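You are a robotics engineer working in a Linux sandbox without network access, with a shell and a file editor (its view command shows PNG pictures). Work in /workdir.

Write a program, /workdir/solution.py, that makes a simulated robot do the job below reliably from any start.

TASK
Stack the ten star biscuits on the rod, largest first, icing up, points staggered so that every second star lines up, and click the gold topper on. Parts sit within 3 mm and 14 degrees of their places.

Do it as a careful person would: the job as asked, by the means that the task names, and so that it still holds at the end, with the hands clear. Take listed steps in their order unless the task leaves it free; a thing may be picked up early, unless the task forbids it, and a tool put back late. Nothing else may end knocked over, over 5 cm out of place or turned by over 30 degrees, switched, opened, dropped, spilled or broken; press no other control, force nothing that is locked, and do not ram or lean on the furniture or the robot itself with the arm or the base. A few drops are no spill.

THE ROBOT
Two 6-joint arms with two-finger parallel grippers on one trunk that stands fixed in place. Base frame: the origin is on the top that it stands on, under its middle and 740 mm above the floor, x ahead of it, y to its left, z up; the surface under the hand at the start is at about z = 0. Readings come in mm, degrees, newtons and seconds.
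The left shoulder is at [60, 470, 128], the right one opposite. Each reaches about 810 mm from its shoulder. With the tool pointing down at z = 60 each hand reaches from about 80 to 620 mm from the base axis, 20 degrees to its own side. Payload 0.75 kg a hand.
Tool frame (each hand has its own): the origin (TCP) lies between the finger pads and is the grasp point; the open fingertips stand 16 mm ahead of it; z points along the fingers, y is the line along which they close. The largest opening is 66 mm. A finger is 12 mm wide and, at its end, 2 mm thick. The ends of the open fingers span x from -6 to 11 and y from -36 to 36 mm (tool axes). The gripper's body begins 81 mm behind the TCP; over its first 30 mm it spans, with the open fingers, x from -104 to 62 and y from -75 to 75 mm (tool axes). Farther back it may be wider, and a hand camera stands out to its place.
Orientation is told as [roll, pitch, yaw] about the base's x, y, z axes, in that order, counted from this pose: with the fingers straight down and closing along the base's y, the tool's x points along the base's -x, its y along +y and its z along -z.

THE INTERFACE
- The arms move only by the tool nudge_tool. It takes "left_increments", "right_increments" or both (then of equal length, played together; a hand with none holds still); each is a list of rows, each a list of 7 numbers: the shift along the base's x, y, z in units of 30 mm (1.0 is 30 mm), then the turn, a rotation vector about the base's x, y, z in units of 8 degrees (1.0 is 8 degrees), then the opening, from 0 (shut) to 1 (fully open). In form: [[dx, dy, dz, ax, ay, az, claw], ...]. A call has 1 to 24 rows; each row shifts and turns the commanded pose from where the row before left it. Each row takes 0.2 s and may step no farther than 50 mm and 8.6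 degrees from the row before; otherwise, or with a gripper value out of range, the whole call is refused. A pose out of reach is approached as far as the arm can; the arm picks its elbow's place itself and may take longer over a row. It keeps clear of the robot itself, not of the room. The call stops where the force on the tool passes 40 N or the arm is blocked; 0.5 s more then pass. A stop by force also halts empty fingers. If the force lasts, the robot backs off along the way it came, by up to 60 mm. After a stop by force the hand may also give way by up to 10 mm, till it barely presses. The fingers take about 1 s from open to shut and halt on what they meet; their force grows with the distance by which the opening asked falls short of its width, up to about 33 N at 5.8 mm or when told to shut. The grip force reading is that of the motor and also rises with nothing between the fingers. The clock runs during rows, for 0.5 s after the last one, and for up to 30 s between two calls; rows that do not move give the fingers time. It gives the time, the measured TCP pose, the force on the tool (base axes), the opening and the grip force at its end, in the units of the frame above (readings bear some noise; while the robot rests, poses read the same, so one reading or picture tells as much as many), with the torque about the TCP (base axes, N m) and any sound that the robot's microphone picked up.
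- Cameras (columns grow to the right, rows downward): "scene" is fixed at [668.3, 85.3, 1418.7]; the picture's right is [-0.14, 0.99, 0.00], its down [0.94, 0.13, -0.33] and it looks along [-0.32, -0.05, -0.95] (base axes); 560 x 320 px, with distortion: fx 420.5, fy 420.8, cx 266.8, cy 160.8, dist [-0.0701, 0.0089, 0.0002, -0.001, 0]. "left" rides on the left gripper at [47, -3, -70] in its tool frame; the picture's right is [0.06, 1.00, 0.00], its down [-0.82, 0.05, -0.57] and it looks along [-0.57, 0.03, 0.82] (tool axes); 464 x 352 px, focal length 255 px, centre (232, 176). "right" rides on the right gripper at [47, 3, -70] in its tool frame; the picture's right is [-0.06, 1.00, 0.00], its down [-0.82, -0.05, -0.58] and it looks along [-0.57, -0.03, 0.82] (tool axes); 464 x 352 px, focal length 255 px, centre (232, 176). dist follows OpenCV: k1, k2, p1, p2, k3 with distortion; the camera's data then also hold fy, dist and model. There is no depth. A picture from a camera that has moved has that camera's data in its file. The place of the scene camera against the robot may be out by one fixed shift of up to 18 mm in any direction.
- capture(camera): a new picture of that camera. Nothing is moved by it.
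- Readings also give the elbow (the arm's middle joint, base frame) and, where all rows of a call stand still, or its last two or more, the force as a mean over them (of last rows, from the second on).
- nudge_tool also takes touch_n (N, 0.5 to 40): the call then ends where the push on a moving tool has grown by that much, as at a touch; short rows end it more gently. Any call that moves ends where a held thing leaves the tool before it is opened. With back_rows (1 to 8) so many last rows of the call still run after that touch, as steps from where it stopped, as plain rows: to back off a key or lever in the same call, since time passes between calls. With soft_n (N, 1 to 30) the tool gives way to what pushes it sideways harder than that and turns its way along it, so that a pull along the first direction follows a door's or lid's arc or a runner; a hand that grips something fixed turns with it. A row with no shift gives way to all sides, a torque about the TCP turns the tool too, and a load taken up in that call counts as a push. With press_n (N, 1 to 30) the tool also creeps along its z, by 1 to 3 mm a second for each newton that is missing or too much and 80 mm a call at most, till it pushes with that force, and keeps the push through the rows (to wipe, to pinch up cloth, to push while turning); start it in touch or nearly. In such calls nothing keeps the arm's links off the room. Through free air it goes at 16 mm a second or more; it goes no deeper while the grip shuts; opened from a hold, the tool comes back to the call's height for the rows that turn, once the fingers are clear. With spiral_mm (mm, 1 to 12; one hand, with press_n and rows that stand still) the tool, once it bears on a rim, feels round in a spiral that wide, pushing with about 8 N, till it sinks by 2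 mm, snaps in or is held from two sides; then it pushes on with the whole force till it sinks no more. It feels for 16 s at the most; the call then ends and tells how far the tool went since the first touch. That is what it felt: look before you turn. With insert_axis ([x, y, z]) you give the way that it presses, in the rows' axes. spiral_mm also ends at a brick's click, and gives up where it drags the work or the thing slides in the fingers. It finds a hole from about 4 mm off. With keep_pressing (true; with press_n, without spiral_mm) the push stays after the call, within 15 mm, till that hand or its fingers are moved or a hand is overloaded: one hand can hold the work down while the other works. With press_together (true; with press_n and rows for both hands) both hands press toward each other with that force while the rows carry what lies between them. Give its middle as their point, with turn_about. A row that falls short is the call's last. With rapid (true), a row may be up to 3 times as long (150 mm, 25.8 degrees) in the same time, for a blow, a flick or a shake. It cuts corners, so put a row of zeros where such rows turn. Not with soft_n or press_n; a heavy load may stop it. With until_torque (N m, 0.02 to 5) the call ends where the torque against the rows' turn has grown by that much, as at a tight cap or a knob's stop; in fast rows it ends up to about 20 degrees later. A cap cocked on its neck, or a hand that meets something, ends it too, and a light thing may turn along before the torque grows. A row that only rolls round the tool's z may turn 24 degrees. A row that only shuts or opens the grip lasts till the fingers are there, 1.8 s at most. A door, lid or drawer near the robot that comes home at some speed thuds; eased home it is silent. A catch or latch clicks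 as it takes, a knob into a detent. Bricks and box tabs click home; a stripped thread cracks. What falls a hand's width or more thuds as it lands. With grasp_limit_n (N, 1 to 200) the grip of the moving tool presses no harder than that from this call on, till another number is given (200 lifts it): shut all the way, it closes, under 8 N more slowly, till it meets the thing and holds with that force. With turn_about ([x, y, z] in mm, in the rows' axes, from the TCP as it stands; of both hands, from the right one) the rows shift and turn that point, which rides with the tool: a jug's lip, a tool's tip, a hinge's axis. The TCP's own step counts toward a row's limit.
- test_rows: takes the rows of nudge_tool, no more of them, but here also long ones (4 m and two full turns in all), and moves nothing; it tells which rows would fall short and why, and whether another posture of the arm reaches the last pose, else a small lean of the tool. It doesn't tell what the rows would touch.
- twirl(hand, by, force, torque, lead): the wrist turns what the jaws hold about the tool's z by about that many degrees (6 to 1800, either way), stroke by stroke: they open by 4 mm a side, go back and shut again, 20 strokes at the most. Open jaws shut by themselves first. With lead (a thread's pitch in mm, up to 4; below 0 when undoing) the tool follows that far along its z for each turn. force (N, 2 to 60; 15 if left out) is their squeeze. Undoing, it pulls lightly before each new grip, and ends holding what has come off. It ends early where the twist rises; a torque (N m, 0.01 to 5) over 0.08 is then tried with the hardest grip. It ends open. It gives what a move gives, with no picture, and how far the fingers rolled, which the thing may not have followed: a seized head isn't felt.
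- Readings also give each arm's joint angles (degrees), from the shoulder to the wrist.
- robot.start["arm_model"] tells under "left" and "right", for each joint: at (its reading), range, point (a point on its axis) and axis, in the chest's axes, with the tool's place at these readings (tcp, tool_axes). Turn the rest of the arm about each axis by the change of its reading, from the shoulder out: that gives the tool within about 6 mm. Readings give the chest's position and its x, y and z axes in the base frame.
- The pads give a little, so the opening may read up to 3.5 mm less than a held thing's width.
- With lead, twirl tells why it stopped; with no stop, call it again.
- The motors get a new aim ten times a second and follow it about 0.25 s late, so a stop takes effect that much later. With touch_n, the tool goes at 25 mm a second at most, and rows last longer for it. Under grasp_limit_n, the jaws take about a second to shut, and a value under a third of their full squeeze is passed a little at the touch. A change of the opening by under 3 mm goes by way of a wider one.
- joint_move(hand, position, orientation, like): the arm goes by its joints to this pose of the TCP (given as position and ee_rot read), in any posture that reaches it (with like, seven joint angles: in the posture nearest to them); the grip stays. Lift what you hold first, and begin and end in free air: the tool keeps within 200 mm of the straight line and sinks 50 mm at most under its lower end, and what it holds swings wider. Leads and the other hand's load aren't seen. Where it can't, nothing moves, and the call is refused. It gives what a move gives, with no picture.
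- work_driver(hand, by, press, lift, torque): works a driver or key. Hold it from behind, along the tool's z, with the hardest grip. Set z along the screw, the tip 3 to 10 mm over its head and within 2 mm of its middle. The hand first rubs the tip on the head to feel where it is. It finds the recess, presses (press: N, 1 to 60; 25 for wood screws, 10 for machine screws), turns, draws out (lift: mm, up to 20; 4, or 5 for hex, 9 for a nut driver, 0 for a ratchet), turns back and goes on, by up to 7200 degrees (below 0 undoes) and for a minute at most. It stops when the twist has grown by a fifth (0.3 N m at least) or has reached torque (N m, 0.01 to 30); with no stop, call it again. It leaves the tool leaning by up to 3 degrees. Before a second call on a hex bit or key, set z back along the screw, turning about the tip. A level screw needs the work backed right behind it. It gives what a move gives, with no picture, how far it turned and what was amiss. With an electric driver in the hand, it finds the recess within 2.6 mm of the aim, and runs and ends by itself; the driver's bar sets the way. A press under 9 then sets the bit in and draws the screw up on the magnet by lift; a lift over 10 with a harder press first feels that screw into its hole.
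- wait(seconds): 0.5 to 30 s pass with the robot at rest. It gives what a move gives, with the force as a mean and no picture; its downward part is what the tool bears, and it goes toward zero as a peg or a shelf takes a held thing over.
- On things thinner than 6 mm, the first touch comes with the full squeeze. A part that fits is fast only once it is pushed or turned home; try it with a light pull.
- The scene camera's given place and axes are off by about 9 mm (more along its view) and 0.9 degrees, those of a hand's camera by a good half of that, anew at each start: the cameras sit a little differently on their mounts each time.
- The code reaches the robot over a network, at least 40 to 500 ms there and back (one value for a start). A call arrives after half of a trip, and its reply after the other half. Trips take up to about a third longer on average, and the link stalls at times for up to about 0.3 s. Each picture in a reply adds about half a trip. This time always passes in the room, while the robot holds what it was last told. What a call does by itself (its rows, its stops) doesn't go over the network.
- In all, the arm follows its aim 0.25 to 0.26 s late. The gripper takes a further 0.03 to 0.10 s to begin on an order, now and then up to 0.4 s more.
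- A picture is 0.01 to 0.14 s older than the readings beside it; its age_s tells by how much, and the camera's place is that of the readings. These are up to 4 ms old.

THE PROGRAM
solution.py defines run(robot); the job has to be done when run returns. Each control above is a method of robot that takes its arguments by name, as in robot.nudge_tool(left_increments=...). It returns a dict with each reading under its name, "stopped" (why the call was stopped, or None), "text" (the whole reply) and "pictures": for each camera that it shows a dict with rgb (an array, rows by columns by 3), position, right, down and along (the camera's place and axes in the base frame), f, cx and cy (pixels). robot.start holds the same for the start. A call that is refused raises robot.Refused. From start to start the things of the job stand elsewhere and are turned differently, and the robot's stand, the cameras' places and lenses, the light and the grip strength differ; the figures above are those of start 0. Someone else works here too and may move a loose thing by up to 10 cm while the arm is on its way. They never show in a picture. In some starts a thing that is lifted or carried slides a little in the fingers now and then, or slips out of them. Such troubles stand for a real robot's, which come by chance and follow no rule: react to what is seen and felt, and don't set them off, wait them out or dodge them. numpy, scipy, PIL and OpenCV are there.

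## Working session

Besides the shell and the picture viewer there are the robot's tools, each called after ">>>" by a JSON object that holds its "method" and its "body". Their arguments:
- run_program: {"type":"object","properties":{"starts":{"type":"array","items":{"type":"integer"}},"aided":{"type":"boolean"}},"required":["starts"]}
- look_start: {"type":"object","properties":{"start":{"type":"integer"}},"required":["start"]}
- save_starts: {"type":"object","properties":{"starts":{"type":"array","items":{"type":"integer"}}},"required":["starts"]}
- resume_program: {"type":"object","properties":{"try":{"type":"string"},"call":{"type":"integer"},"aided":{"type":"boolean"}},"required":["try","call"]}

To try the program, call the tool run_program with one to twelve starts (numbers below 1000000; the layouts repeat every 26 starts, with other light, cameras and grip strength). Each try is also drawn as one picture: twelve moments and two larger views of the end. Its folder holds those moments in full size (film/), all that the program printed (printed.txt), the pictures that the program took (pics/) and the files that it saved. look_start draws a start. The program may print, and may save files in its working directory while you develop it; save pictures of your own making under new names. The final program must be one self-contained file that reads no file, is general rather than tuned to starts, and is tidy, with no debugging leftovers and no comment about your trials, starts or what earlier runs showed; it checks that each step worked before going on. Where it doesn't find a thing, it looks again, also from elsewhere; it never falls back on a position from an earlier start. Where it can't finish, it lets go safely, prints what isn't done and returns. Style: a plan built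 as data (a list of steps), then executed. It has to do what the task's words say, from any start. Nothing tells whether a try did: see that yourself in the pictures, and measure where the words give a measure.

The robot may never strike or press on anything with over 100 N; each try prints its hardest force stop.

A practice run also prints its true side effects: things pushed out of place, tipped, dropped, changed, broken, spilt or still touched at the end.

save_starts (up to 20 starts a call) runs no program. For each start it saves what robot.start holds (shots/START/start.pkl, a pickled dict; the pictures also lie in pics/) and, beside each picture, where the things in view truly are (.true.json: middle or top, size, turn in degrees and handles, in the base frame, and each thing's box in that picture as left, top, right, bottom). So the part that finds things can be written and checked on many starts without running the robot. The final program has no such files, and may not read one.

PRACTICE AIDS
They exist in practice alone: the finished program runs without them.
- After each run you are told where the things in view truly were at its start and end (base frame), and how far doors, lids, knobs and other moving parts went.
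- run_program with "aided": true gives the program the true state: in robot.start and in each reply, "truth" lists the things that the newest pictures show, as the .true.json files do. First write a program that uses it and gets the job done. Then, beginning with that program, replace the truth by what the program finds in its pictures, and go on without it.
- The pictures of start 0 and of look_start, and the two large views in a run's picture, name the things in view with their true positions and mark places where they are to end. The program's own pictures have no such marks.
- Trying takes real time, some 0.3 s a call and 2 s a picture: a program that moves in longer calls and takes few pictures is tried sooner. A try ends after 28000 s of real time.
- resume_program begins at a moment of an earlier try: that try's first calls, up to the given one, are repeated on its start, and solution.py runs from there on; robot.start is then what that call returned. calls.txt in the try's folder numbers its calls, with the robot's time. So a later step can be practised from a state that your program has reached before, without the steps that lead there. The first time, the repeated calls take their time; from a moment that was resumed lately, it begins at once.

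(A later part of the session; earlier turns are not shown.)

View /workdir/tmp/m0.png

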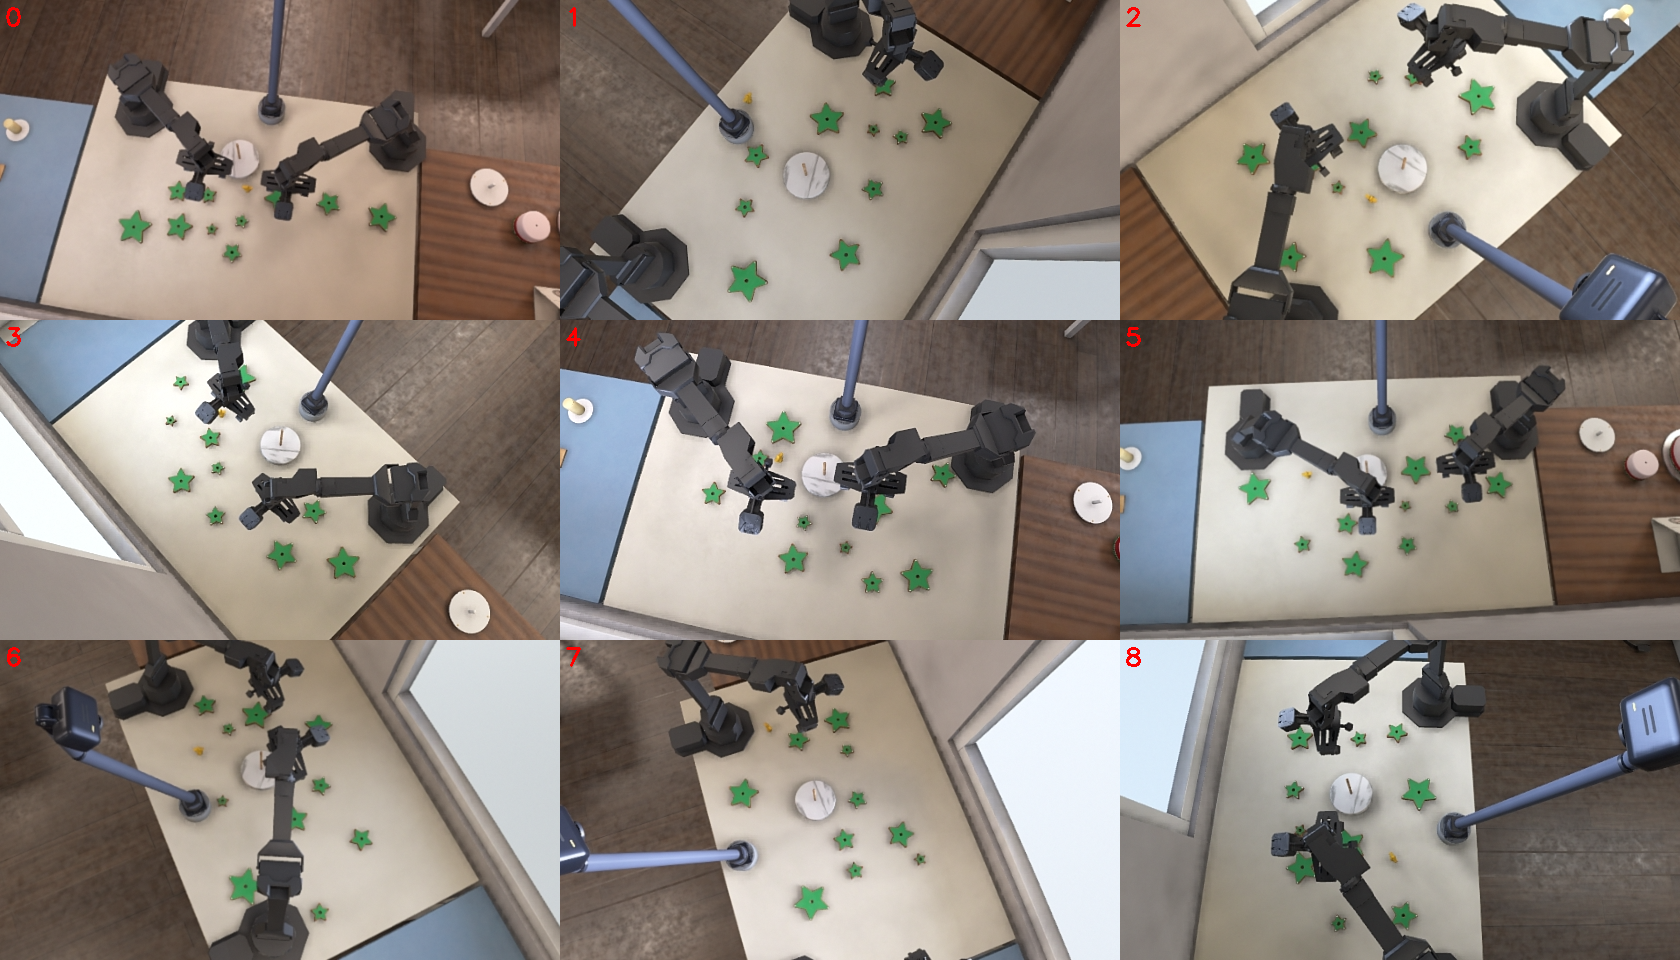

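View /workdir/tmp/m1.png

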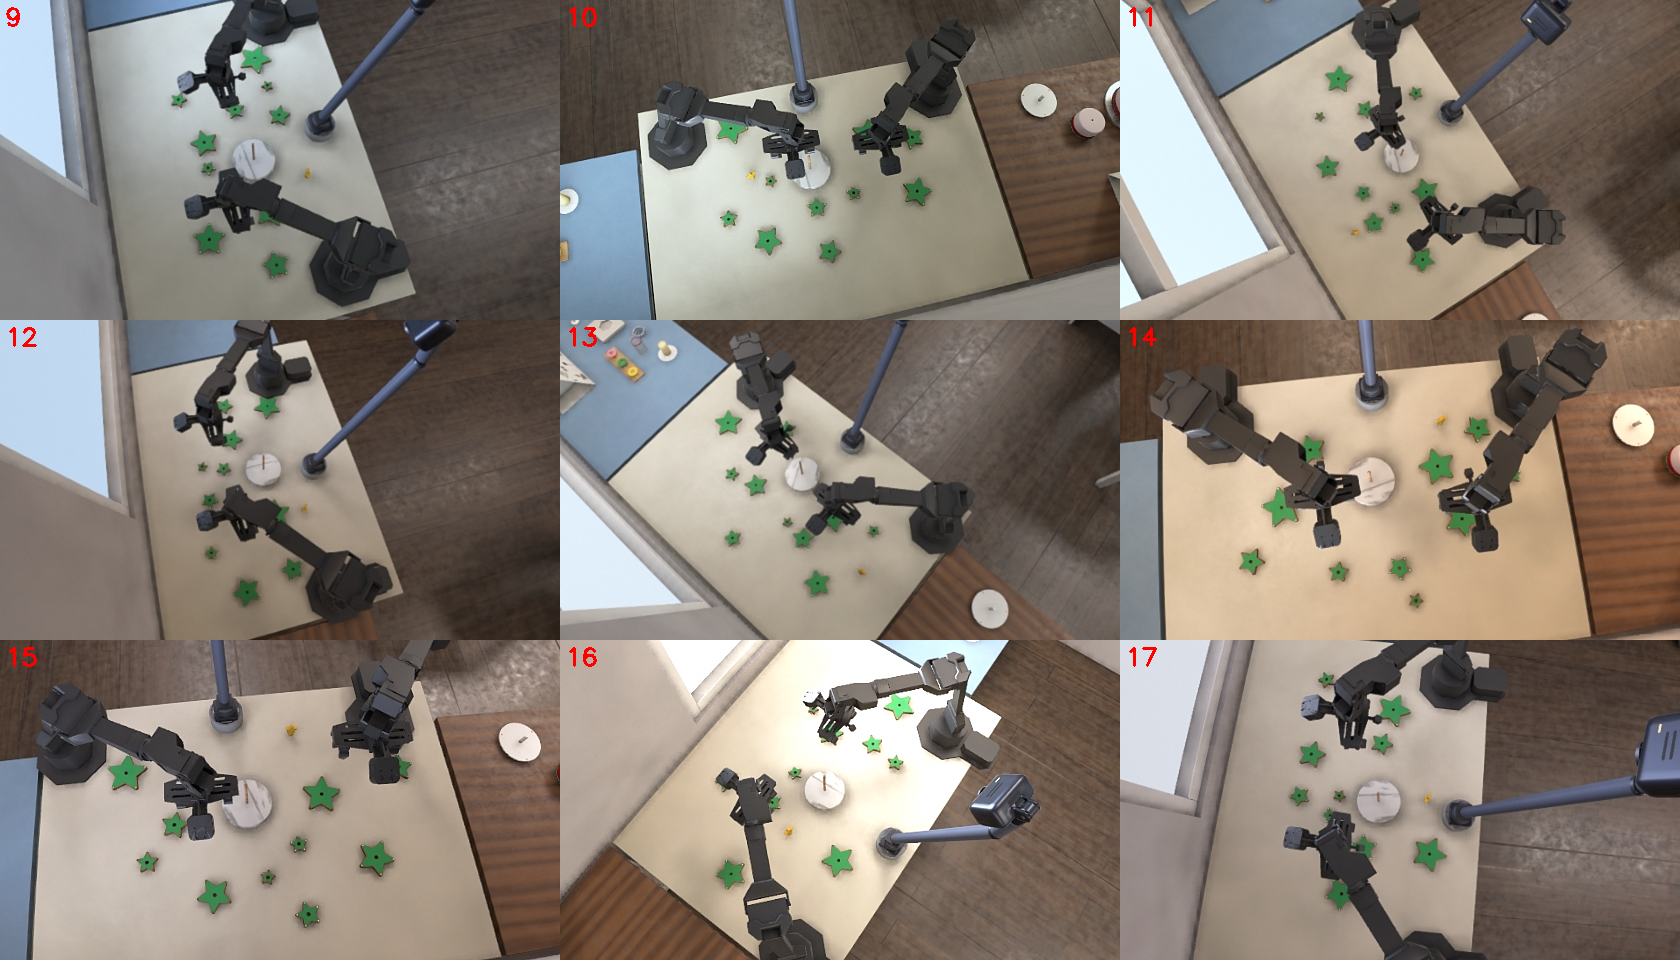

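View /workdir/tmp/m2.png

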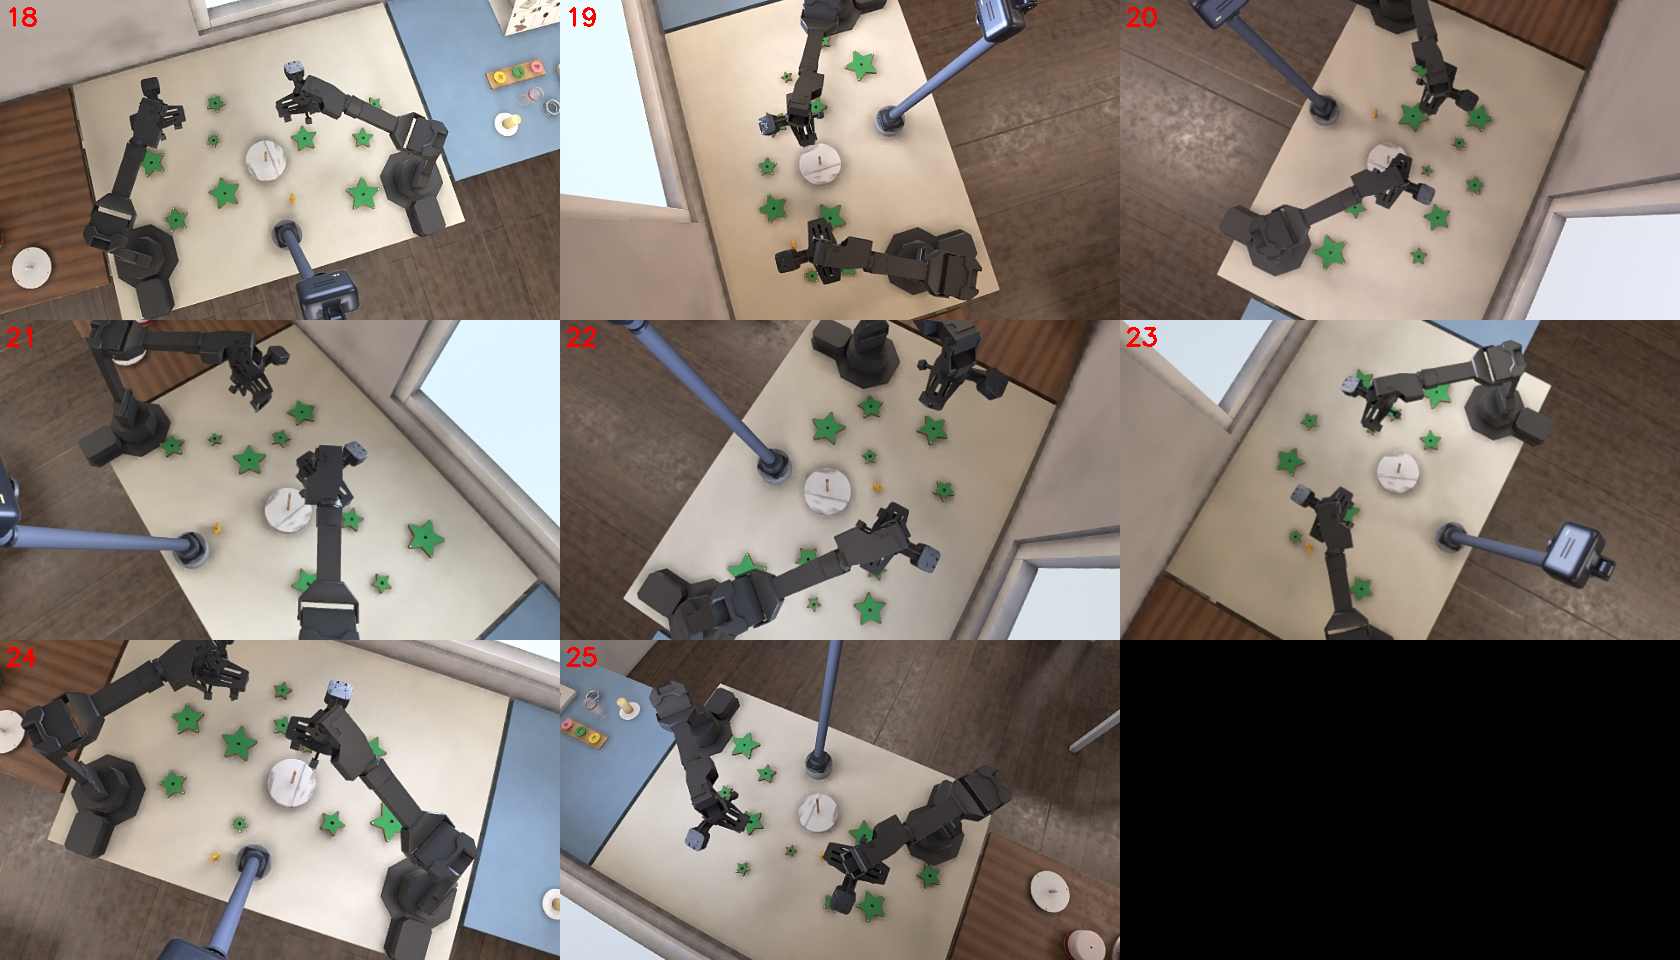

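```bash
cd /workdir; cat > dev/mont2.py <<'E'
import pickle,json,cv2,numpy as np
ims=[]
for s in range(26):
    d=pickle.load(open(f'shots/{s}/start.pkl','rb'))
    for c in ('left','right'):
        im=d['pictures'][c]['rgb'][:,:,::-1].copy()
        cv2.putText(im,str(s)+c,(5,345),0,0.8,(0,0,255),2)
        ims.append(im)
    print(s,d['left_position'],d['left_ee_rot'],d['right_position'],d['right_ee_rot'], d['arm_model']['left']['point'][0])
for g in range(4):
    a=ims[g*12:g*12+12]
    cv2.imwrite(f'tmp/h{g}.png',np.vstack([np.hstack(a[i*4:i*4+4]) for i in range(3)]))
E
python3 dev/mont2.py
```

```text
0 [342.7, 90.6, 218.9] [0.6, 0.4, -0.1] [327.7, -136.0, 250.4] [-0.6, 0.4, 0.1] [60.0, 470.0, -48.0]
1 [315.5, 275.2, 320.7] [0.3, 0.4, -0.1] [395.8, -469.9, 204.9] [0.0, 0.5, 0.2] [60.0, 470.0, -48.0]
2 [319.9, 151.9, 219.0] [0.4, 0.4, 0.0] [307.3, -176.6, 280.7] [-0.5, 0.4, 0.1] [60.0, 470.0, -48.0]
3 [373.4, 188.6, 219.7] [0.4, 0.5, 0.0] [275.2, -92.3, 265.8] [-0.6, 0.3, 0.2] [60.0, 470.0, -48.0]
4 [278.1, 84.9, 278.5] [0.4, 0.3, -0.2] [322.1, -147.2, 219.1] [-0.6, 0.4, 0.0] [60.0, 470.0, -48.0]
5 [290.1, 204.3, 315.7] [0.4, 0.4, 0.0] [348.4, -61.7, 216.7] [-0.6, 0.5, 0.1] [60.0, 470.0, -48.0]
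6 [321.3, 148.6, 219.3] [0.5, 0.5, -0.1] [272.1, -100.5, 271.4] [-0.6, 0.4, 0.1] [60.0, 470.0, -48.0]
7 [318.9, 272.2, 300.8] [0.3, 0.4, 0.0] [395.9, -469.6, 204.8] [-0.1, 0.5, -0.1] [60.0, 470.0, -48.0]
8 [339.1, 104.1, 239.7] [0.6, 0.4, -0.1] [365.0, -204.8, 219.9] [-0.5, 0.5, 0.1] [60.0, 470.0, -48.0]
9 [325.2, 263.9, 285.5] [0.4, 0.4, 0.0] [284.1, -57.3, 263.1] [-0.6, 0.2, 0.0] [60.0, 470.0, -48.0]
10 [314.3, 164.6, 250.5] [0.5, 0.3, 0.1] [279.3, -78.4, 258.9] [-0.6, 0.4, 0.1] [60.0, 470.0, -48.0]
11 [305.1, 286.7, 335.0] [0.3, 0.5, -0.1] [288.3, -32.5, 258.2] [-0.8, 0.4, 0.0] [60.0, 470.0, -48.0]
12 [306.3, 177.1, 242.7] [0.4, 0.4, -0.1] [332.4, -122.7, 217.8] [-0.6, 0.4, 0.1] [60.0, 470.0, -48.0]
13 [311.0, 170.2, 289.8] [0.6, 0.4, 0.0] [270.1, -104.7, 272.7] [-0.5, 0.3, 0.0] [60.0, 470.0, -48.0]
14 [374.8, 186.1, 219.3] [0.5, 0.5, -0.1] [331.5, -124.7, 246.9] [-0.5, 0.2, 0.0] [60.0, 470.0, -48.0]
15 [314.9, 276.8, 320.7] [0.4, 0.3, 0.0] [348.8, -59.4, 217.5] [-0.7, 0.5, 0.1] [60.0, 470.0, -48.0]
16 [371.5, 192.6, 218.2] [0.5, 0.6, -0.1] [322.5, -145.8, 218.4] [-0.6, 0.4, 0.1] [60.0, 470.0, -48.0]
17 [325.2, 140.4, 218.5] [0.5, 0.5, 0.0] [320.7, -150.9, 267.6] [-0.6, 0.5, 0.0] [60.0, 470.0, -48.0]
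18 [399.4, 273.0, 219.5] [0.3, 0.4, -0.1] [329.3, -130.0, 239.9] [-0.6, 0.4, 0.0] [60.0, 470.0, -48.0]
19 [321.5, 329.9, 319.2] [0.1, 0.5, -0.1] [289.2, -18.7, 218.0] [-0.7, 0.4, 0.1] [60.0, 470.0, -48.0]
20 [326.5, 137.7, 249.3] [0.5, 0.3, 0.0] [321.8, -147.3, 218.6] [-0.6, 0.5, 0.0] [60.0, 470.0, -48.0]
21 [363.2, 208.1, 218.9] [0.5, 0.4, -0.1] [334.9, -115.7, 217.7] [-0.6, 0.5, 0.0] [60.0, 470.0, -48.0]
22 [305.5, 287.0, 313.1] [0.3, 0.3, 0.0] [350.2, -54.8, 216.9] [-0.7, 0.5, 0.1] [60.0, 470.0, -48.0]
23 [331.7, 124.8, 218.9] [0.6, 0.4, 0.0] [367.9, -199.3, 219.8] [-0.4, 0.5, 0.2] [60.0, 470.0, -48.0]
24 [365.2, 205.8, 218.9] [0.5, 0.4, 0.0] [281.9, -70.2, 271.2] [-0.7, 0.4, 0.1] [60.0, 470.0, -48.0]
25 [328.5, 259.4, 262.6] [0.4, 0.5, 0.0] [341.7, -93.0, 218.1] [-0.5, 0.2, 0.1] [60.0, 470.0, -48.0]
```

View /workdir/tmp/h0.png

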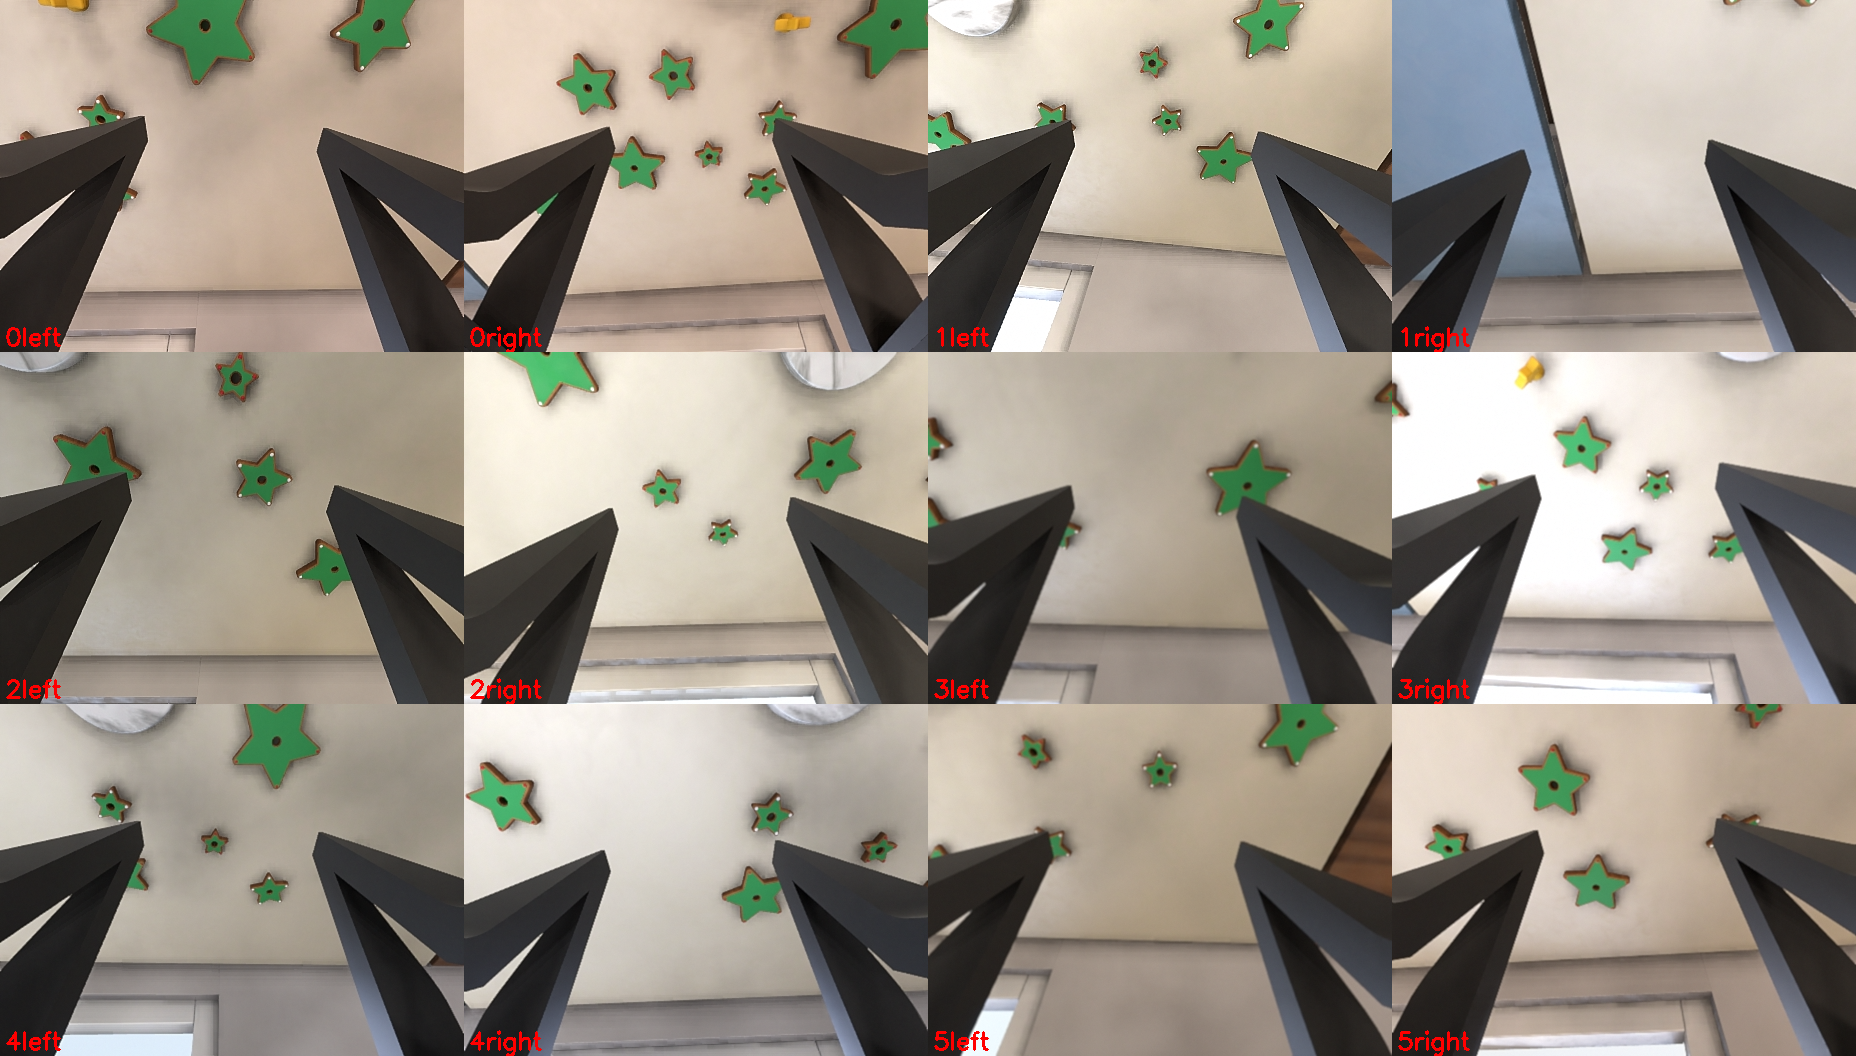

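```bash
cd /workdir; cat > solution.py <<'E'
import numpy as np, time, os, sys, pickle
from scipy.spatial.transform import Rotation as Rot
R0=np.diag([-1.,1,-1])
def ori(r,p,y): return Rot.from_euler('xyz',[r,p,y],degrees=True).as_matrix()@R0
def run(robot):
    print(os.getcwd(), sys.path, os.path.exists('/workdir/dev'), dir(robot))
    st={'r':robot.start}
    print(robot.start.get('truth'))
    def pose(h): return np.array(st['r'][h+'_position']), ori(*st['r'][h+'_ee_rot'])
    def go(h,p,R,claw=1.0):
        p0,Q=pose(h); d=np.array(p)-p0; w=Rot.from_matrix(R@Q.T).as_rotvec(degrees=True)
        n=int(max(np.linalg.norm(d)/35,np.linalg.norm(w)/8,1))+1
        rows=[list(d/30/n)+list(w/8/n)+[claw]]*n
        t=time.time()
        r=robot.nudge_tool(**{h+'_increments':rows}); st['r']=r
        print('GO',h,p,'->',r[h+'_position'],r[h+'_ee_rot'],r['stopped'],list(r.get('pictures',{})),r['clock'],time.time()-t)
        return r
    r=go('left',[330,250,250],ori(0,0,0)); print(r['text']); print(r.keys())
    for i in range(3):
        r=robot.nudge_tool(left_increments=[[0,0,0,0,0,0,1]]*2); print(r['left_position'],r['left_ee_rot'],r['clock'])
    print(r['text'])
    r=robot.capture(camera='scene'); print(r['text'],r.keys())
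    go('right',[200,-87,230],ori(0,0,0)); robot.capture(camera='right')
    go('right',[200,-87,190],ori(0,0,0)); robot.capture(camera='right')
    go('right',[200,-160,190],ori(0,0,90)); robot.capture(camera='right')
    go('right',[200,-150,130],ori(20,0,90)); robot.capture(camera='right')
    go('right',[200,-170,200],ori(0,0,90))
    go('right',[305,-170,200],ori(0,0,90))
    go('right',[305,-100,70],ori(20,0,90)); robot.capture(camera='right')
    go('right',[305,-42,70],ori(0,0,90)); robot.capture(camera='right')
    go('right',[340,-42,100],ori(0,0,0))
    go('right',[484,-401,100],ori(0,0,0)); robot.capture(camera='right')
    go('right',[484,-401,50],ori(0,0,0)); robot.capture(camera='right')
    go('right',[400,-150,200],ori(0,0,0))
    go('right',[400,-100,200],ori(60,0,90))
    go('left',[400,80,150],ori(0,0,0)); robot.capture(camera='right')
    r=robot.test_rows(left_increments=[[10,-20,0,0,0,0,1]]); print(r)
    r=robot.wait(seconds=0.5); print(r['text'])
E
```

```text
(no output)
```

>>> {"method": "run_program", "body": {"starts": [0], "aided": true}}

```text
start 0: the program ran to its end; ended at 33 s after 30 calls; force stops 0; side effects: none; picture: runs/004_start0/film.png
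truly, at the start (base frame, mm): biscuit tree stand middle [200.0, -87.0, 77.0], turned -86.0 degrees; iced star biscuit middle [484.0, -401.0, 6.0], turned 91.0 degrees; iced star biscuit middle [317.0, 77.0, 6.0], turned 42.0 degrees; iced star biscuit middle [341.0, 425.0, 6.0], turned -68.0 degrees; iced star biscuit middle [461.0, -251.0, 6.0], turned 82.0 degrees; iced star biscuit middle [315.0, 236.0, 6.0], turned -167.0 degrees; iced star biscuit middle [342.0, -280.0, 6.0], turned 93.0 degrees; iced star biscuit middle [522.0, -59.0, 6.0], turned 62.0 degrees; iced star biscuit middle [344.0, -176.0, 6.0], turned 177.0 degrees; iced star biscuit middle [419.0, -45.0, 6.0], turned -62.0 degrees; iced star biscuit middle [458.0, -142.0, 6.0], turned 166.0 degrees; star topper middle [305.0, -42.0, 23.0], turned 88.0 degrees
truly, at the end (base frame, mm): biscuit tree stand middle [200.0, -87.0, 77.0], turned -86.0 degrees; iced star biscuit middle [484.0, -401.0, 6.0], turned 91.0 degrees; iced star biscuit middle [317.0, 77.0, 6.0], turned 42.0 degrees; iced star biscuit middle [341.0, 425.0, 6.0], turned -68.0 degrees; iced star biscuit middle [315.0, 236.0, 6.0], turned -167.0 degrees; iced star biscuit middle [342.0, -280.0, 6.0], turned 93.0 degrees; iced star biscuit middle [522.0, -59.0, 6.0], turned 62.0 degrees; iced star biscuit middle [344.0, -176.0, 6.0], turned 177.0 degrees; iced star biscuit middle [419.0, -45.0, 6.0], turned -62.0 degrees; iced star biscuit middle [458.0, -142.0, 6.0], turned 166.0 degrees; star topper middle [305.0, -42.0, 23.0], turned 88.0 degrees
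'truth': [{'name': 'biscuit tree stand', 'centre': [200.0, -87.0, 77.0], 'size': [140.0, 140.0, 153.0], 'yaw': -86.0, 'tilt': 0, 'foot_top_z': [0.0, 153.0]}, {'name': 'iced star biscuit', 'centre': [484.0, -401.0, 6.0], 'size': [116.0, 111.0, 12.0], 'yaw': 91.0, 'tilt': 0, 'foot_top_z': [0.0, 12.0]}, {'name': 'iced star biscuit', 'centre': [317.0, 77.0, 6.0], 'size': [107.0, 103.0, 12.0], 'yaw': 42.0, 'tilt': 0, 'foot_top_z': [0.0, 12.0]}, {'name': 'iced star biscuit', 'centre': [341.0, 425.0, 6.0], 'size': [99.0, 95.0, 12.0], 'yaw': -68.0, 'tilt': 0, 'foot_top_z': [0.0, 12.0]}, {'name': 'iced star biscuit', 'centre': [461.0, -251.0, 6.0], 'size': [91.0, 87.0, 12.0], 'yaw': 82.0, 'tilt': 0, 'foot_top_z': [0.0, 12.0]}, {'name': 'iced star biscuit', 'centre': [315.0, 236.0, 6.0], 'size': [82.0, 79.0, 12.0], 'yaw': -167.0, 'tilt': 0, 'foot_top_z': [0.0, 12.0]}, {'name': 'iced star biscuit', 'centre': [342.0, -280.0, 6.0], 'size': [74.0, 71.0, 12.0], 'yaw': 93.0, 'tilt': 0, 'foot_top_z': [0.0, 12.0]}, {'name': 'iced star biscuit', 'centre': [522.0, -59.0, 6.0], 'size': [66.0, 63.0, 12.0], 'yaw': 62.0, 'tilt': 0, 'foot_top_z': [0.0, 12.0]}, {'name': 'iced star biscuit', 'centre': [344.0, -176.0, 6.0], 'size': [57.0, 55.0, 12.0], 'yaw': 177.0, 'tilt': 0, 'foot_top_z': [0.0, 12.0]}, {'name': 'iced star biscuit', 'centre': [419.0, -45.0, 6.0], 'size': [49.0, 47.0, 12.0], 'yaw': -62.0, 'tilt': 0, 'foot_top_z': [0.0, 12.0]}, {'name': 'iced star biscuit', 'centre': [458.0, -142.0, 6.0], 'size': [41.0, 39.0, 12.0], 'yaw': 166.0, 'tilt': 0, 'foot_top_z': [0.0, 12.0]}, {'name': 'star topper', 'centre': [305.0, -42.0, 23.0], 'size': [35.0, 18.0, 46.0], 'yaw': 88.0, 'tilt': 0, 'foot_top_z': [0.0, 46.0]}], 'pictures': {}}
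clock: 33.4
left_position: [397.0, 82.9, 153.3]
left_ee_rot: [-0.5, -0.5, -0.3]
left_wrist_force: [-12.6, 14.2, -6.0]
left_mean force: [-12.69, 15.5, -5.69]
left_moment: [-0.24, -0.06, -0.01]
left_gripper_width: 66.0
left_grip_force: 0.0
left_joint angles: [48.9, 32.4, 0.0, 57.0, 0.0, 90.0, 48.6]
left_elbow: [197.1, 309.9, 349.9]
right_position: [399.8, -114.0, 197.1]
right_ee_rot: [39.8, 11.5, 57.4]
right_wrist_force: [-20.3, -10.6, -6.9]
right_mean force: [-20.12, -11.05, -7.01]
right_moment: [0.6, -0.73, -0.81]
right_gripper_width: 65.7
right_grip_force: 0.1
right_joint angles: [34.0, 50.2, 0.0, 25.7, 39.7, 124.5, -2.1]
right_elbow: [280.4, -319.8, 273.7]
chest position: [0.1, 0.1, 128.1]
chest axes: [[1.0, 0.0, 0.0], [0.0, 1.0, 0.0], [0.0, 0.0, 1.0]]
```

```bash
cd /workdir; ls runs/004_start0 runs/004_start0/pics; cut -c1-330 runs/004_start0/printed.txt | grep -v -E "^(left|right|chest)" | head -50; head -30 runs/004_start0/calls.txt
```

```text
runs/004_start0:
calls.txt
film
film.png
pics
printed.txt
solution.py

runs/004_start0/pics:
000_left.json
000_left.png
000_right.json
000_right.png
000_scene.json
000_scene.png
005_scene.json
005_scene.png
007_right.json
007_right.png
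009_right.json
009_right.png
012_right.json
012_right.png
014_right.json
014_right.png
019_right.json
019_right.png
021_right.json
021_right.png
025_right.json
025_right.png
027_right.json
027_right.png
032_right.json
032_right.png
[{'name': 'biscuit tree stand', 'centre': [200.0, -87.0, 77.0], 'size': [140.0, 140.0, 153.0], 'yaw': -86.0, 'tilt': 0, 'foot_top_z': [0.0, 153.0]}, {'name': 'iced star biscuit', 'centre': [484.0, -401.0, 6.0], 'size': [116.0, 111.0, 12.0], 'yaw': 91.0, 'tilt': 0, 'foot_top_z': [0.0, 12.0]}, {'name': 'iced star biscuit', 'centre
GO left [330, 250, 250] -> [333.4, 245.7, 248.5] [0.4, 0.7, 0.1] None [] 1.6 0.7230660915374756
clock: 1.6
dict_keys(['stopped', 'text', 'clock', 'left_position', 'left_ee_rot', 'left_wrist_force', 'left_moment', 'left_gripper_width', 'left_grip_force', 'left_joint angles', 'left_elbow', 'right_position', 'right_ee_rot', 'right_wrist_force', 'right_moment', 'right_gripper_width', 'right_grip_force', 'right_joint angles', 'right_elbow
[332.9, 246.5, 248.0] [0.5, 0.8, 0.2] 2.6
[332.8, 246.7, 248.0] [0.5, 0.8, 0.2] 3.6
[332.7, 246.9, 248.0] [0.5, 0.8, 0.2] 4.6
clock: 4.6
taken dict_keys(['stopped', 'text', 'taken', 'truth', 'pictures'])
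GO right [200, -87, 230] -> [202.4, -86.2, 224.5] [-1.2, 0.4, 0.1] None [] 6.2 0.6676158905029297
GO right [200, -87, 190] -> [197.8, -87.7, 191.2] [-0.1, -0.1, 0.1] None [] 7.3 0.5942895412445068
GO right [200, -160, 190] -> [199.8, -157.7, 192.8] [2.8, 0.6, 89.4] None [] 10.5 1.2400200366973877
GO right [200, -150, 130] -> [198.5, -153.0, 140.6] [19.1, -1.2, 89.9] None [] 11.9 0.5631108283996582
GO right [200, -170, 200] -> [201.0, -170.3, 186.5] [1.4, 1.3, 90.0] None [] 13.4 0.6534872055053711
GO right [305, -170, 200] -> [302.1, -171.1, 208.0] [-0.6, -0.8, 89.9] None [] 14.6 0.6084780693054199
GO right [305, -100, 70] -> [305.3, -103.2, 70.0] [19.7, 0.1, 90.0] None [] 16.2 0.6977131366729736
GO right [305, -42, 70] -> [306.8, -42.0, 68.6] [0.6, 0.1, 90.2] None [] 17.7 0.628840446472168
GO right [340, -42, 100] -> [338.3, -39.3, 98.2] [-1.7, -0.6, 0.8] None [] 20.9 1.3823413848876953
GO right [484, -401, 100] -> [482.3, -397.2, 102.4] [0.3, 0.2, -0.7] None [] 23.9 1.190962553024292
GO right [484, -401, 50] -> [488.0, -402.2, 55.1] [0.4, -0.5, -0.2] None [] 25.1 0.5756349563598633
GO right [400, -150, 200] -> [399.3, -154.0, 193.6] [-0.3, 0.5, 0.1] None [] 27.7 1.0690193176269531
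GO right [400, -100, 200] -> [399.1, -114.0, 196.9] [39.8, 11.6, 57.4] None [] 30.3 1.2415595054626465
GO left [400, 80, 150] -> [396.5, 84.0, 153.1] [-0.5, -0.4, -0.3] None [] 32.1 1.0188782215118408
{'stopped': None, 'text': 'left hand would fall short: row 1 (row 1: the arm is stretched; short by 619.0 mm and 0.0 degrees; no clear posture reaches the last pose from here)', 'left hand would fall short': 'row 1 (row 1: the arm is stretched; short by 619.0 mm and 0.0 degrees; no clear posture reaches the last pose from here)'
clock: 33.4
1 1.6 s nudge_tool
2 2.6 s nudge_tool
3 3.6 s nudge_tool
4 4.6 s nudge_tool
5 4.7 s capture
6 6.2 s nudge_tool
7 6.3 s capture
8 7.3 s nudge_tool
9 7.4 s capture
10 10.5 s nudge_tool
11 10.6 s capture
12 11.9 s nudge_tool
13 12.0 s capture
14 13.4 s nudge_tool
15 14.6 s nudge_tool
16 16.2 s nudge_tool
17 16.3 s capture
18 17.7 s nudge_tool
19 17.8 s capture
20 20.9 s nudge_tool
21 23.9 s nudge_tool
22 24.0 s capture
23 25.1 s nudge_tool
24 25.2 s capture
25 27.7 s nudge_tool
26 30.3 s nudge_tool
27 32.1 s nudge_tool
28 32.2 s capture
29 32.3 s test_rows
30 33.4 s wait
```

View /workdir/runs/004_start0/film.png

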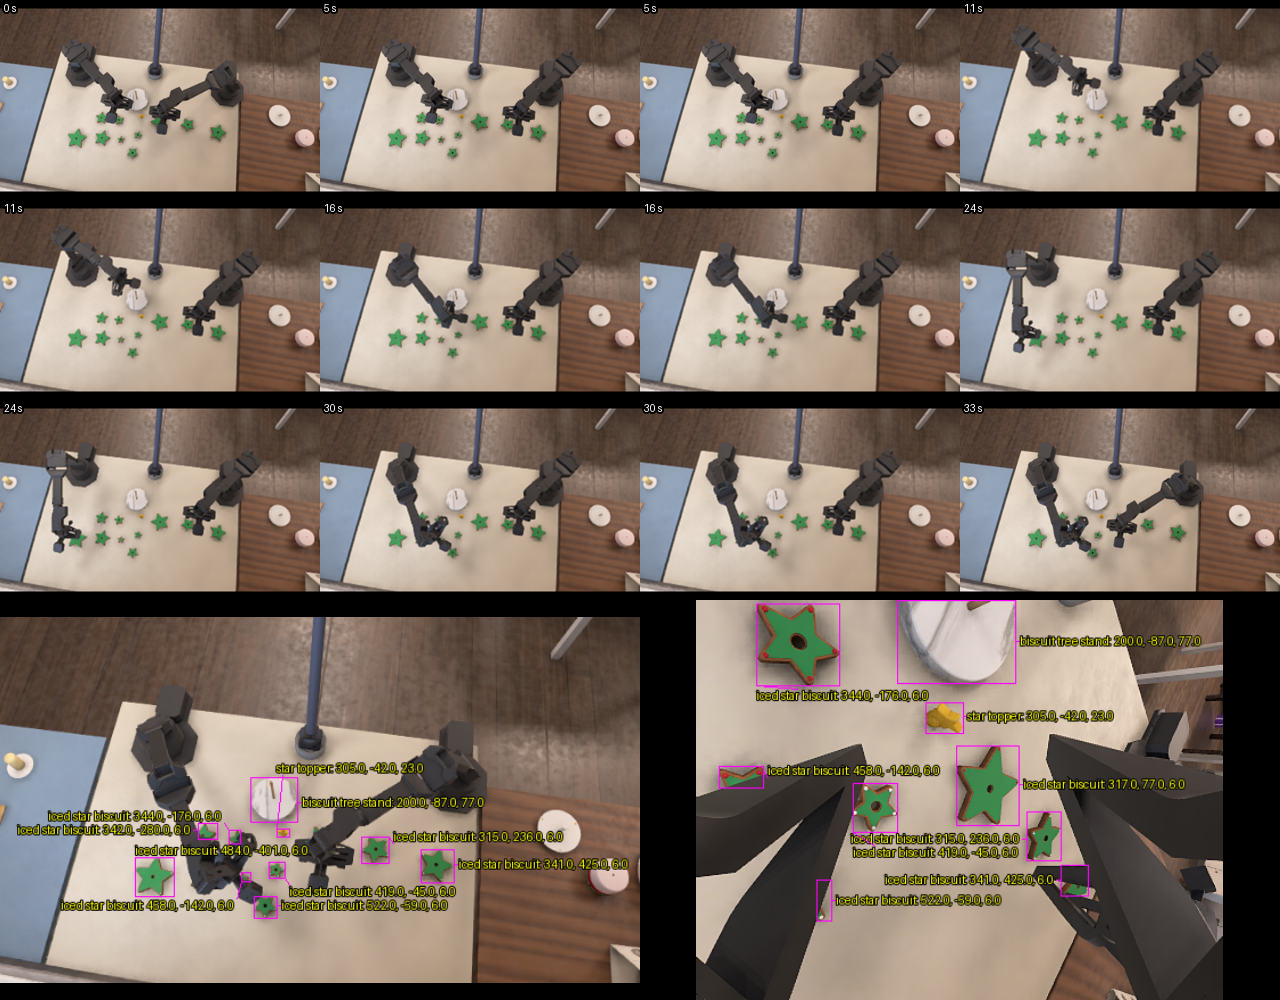

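```bash
cd /workdir; cat > dev/sheet.py <<'E'
import sys,cv2,numpy as np,glob,os
# usage: sheet.py out cols scale files...
out,cols,sc=sys.argv[1],int(sys.argv[2]),float(sys.argv[3]); ims=[]
for f in sys.argv[4:]:
    im=cv2.imread(f); im=cv2.resize(im,(int(464*sc),int(352*sc)),interpolation=cv2.INTER_CUBIC if sc>1 else cv2.INTER_AREA)
    cv2.putText(im,os.path.basename(f)[:-4],(5,im.shape[0]-6),0,0.5,(0,255,255),1); ims.append(im)
while len(ims)%cols: ims.append(ims[0]*0)
cv2.imwrite(out,np.vstack([np.hstack(ims[i:i+cols]) for i in range(0,len(ims),cols)]))
E
P=runs/004_start0/pics; python3 dev/sheet.py tmp/a.png 3 1.3 $P/007_right.png $P/009_right.png $P/012_right.png $P/014_right.png $P/019_right.png $P/021_right.png $P/025_right.png $P/027_right.png
```

```text
(no output)
```

View /workdir/tmp/a.png

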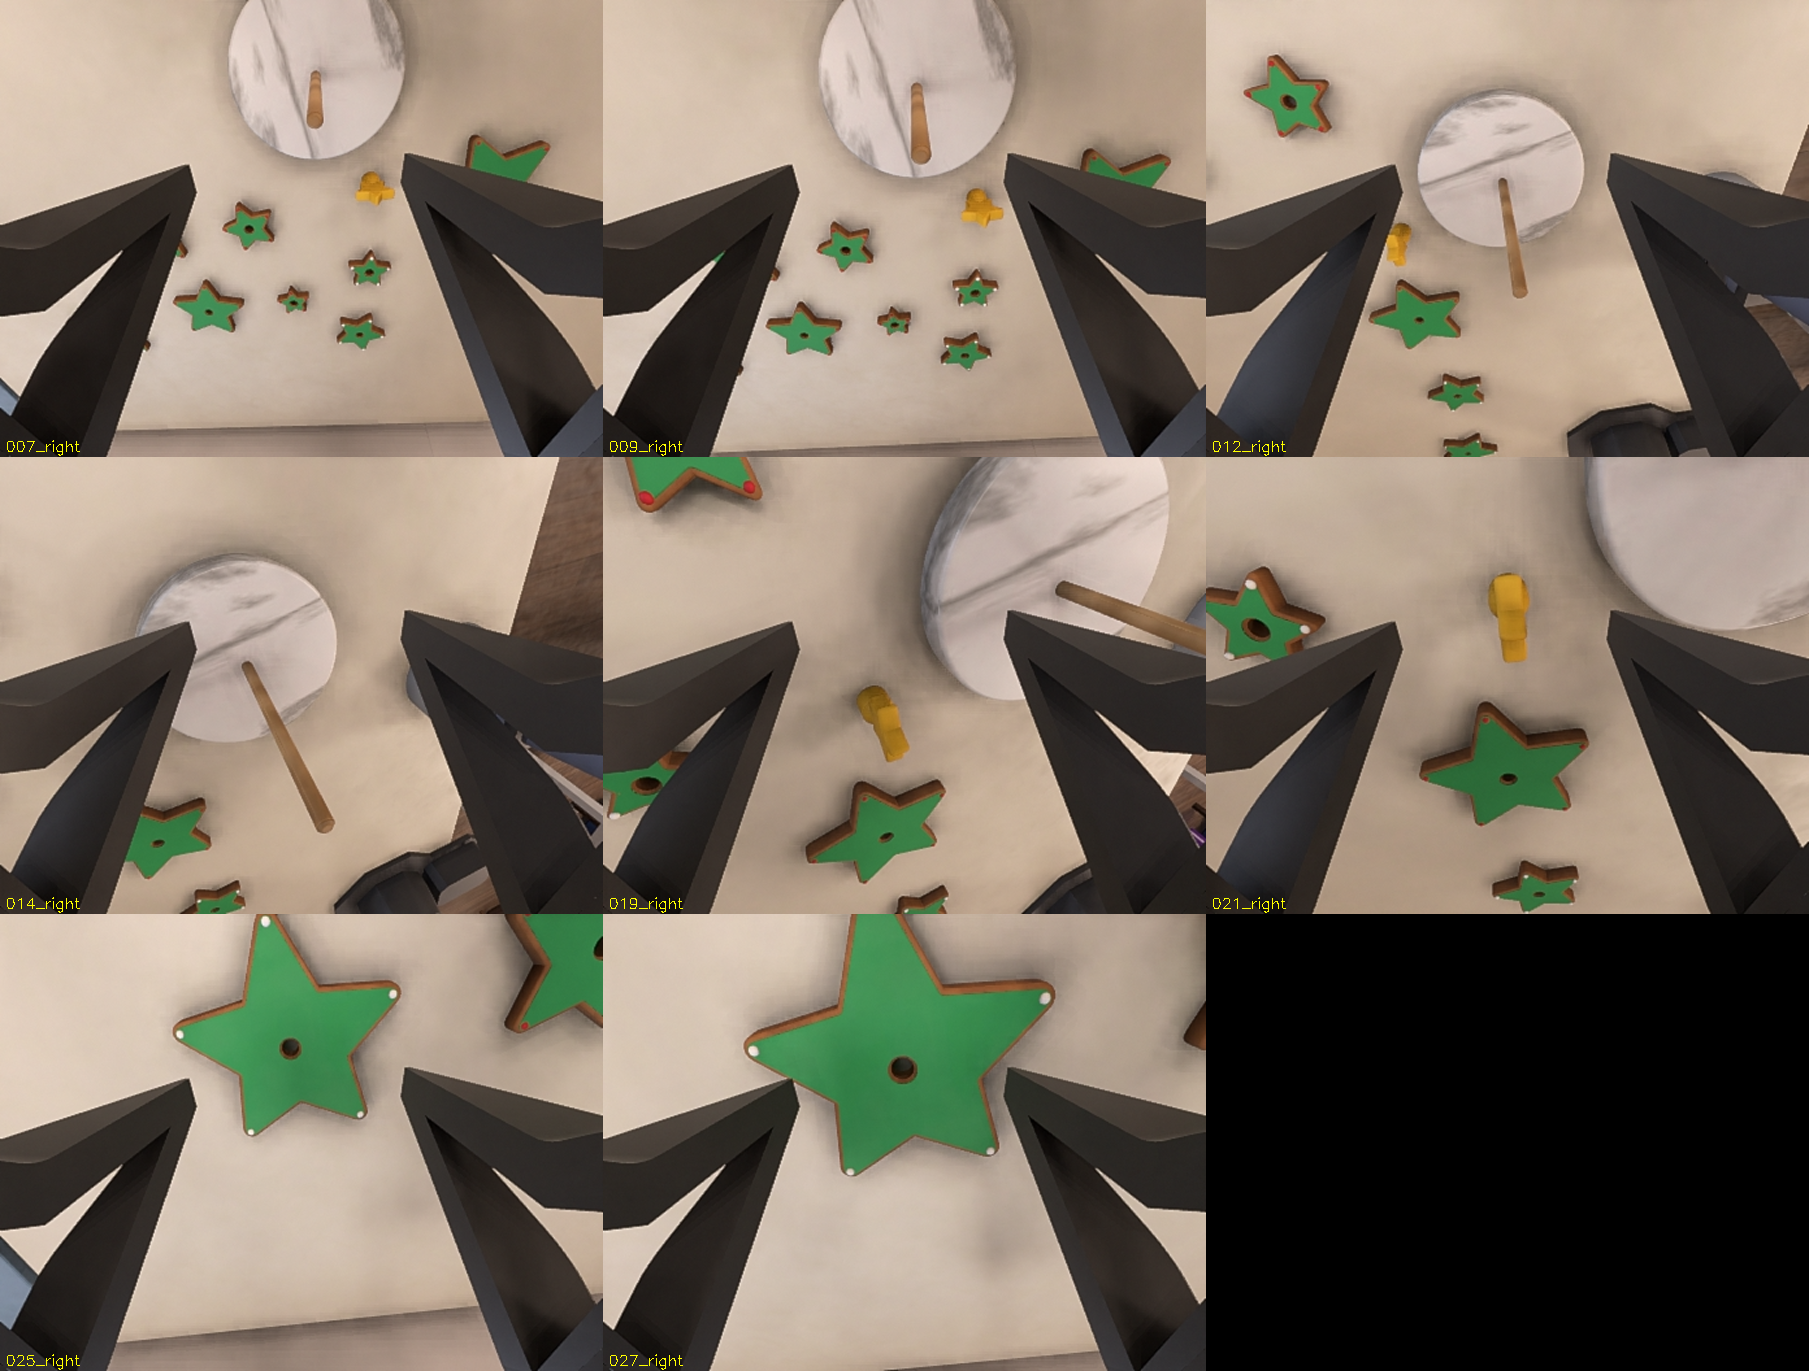

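```bash
cd /workdir; cat > dev/util.py <<'E'
import json,cv2,numpy as np
def load(path):
    d=json.load(open(path[:-4]+'.json')); d={k:(np.array(v) if isinstance(v,list) else v) for k,v in d.items()}
    d['rgb']=cv2.imread(path)[:,:,::-1].copy(); return d
def RT(p): 
    R=np.array([p['right'],p['down'],p['along']]).T
    u,s,vt=np.linalg.svd(R); return u@vt,p['position']
def proj(p,X):
    R,t=RT(p); c=(np.asarray(X)-t)@R
    return np.stack([c[...,0]/c[...,2]*p['f']+p['cx'],c[...,1]/c[...,2]*p['f']+p['cy']],-1)
def rect(p,c,z,half,res):
    a=np.arange(-half,half,res); X,Y=np.meshgrid(a,a,indexing='ij')
    uv=proj(p,np.stack([X+c[0],Y+c[1],X*0+z],-1)).astype(np.float32)
    return cv2.remap(p['rgb'],uv[...,0],uv[...,1],cv2.INTER_CUBIC)
E
cat > tmp/t.py <<'E'
import sys; sys.path.insert(0,'dev')
from util import *
P='runs/004_start0/pics/'
a=rect(load(P+'025_right.png'),(480,-401),12,80,0.2)
b=cv2.resize(load(P+'027_right.png')['rgb'][0:220,100:360],None,fx=800/220,fy=800/220,interpolation=cv2.INTER_CUBIC)
c=cv2.resize(load(P+'021_right.png')['rgb'][60:180,0:300],None,fx=4,fy=4,interpolation=cv2.INTER_CUBIC)
d=cv2.resize(load(P+'014_right.png')['rgb'][190:310,180:310],None,fx=4,fy=4,interpolation=cv2.INTER_CUBIC)
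top=np.hstack([a,b]); bot=np.hstack([c,d]); bot=np.pad(bot,((0,0),(0,top.shape[1]-bot.shape[1]),(0,0)))
cv2.imwrite('tmp/a.png',np.vstack([top,bot])[:,:,::-1])
E
python3 tmp/t.py
```

```text
(no output)
```

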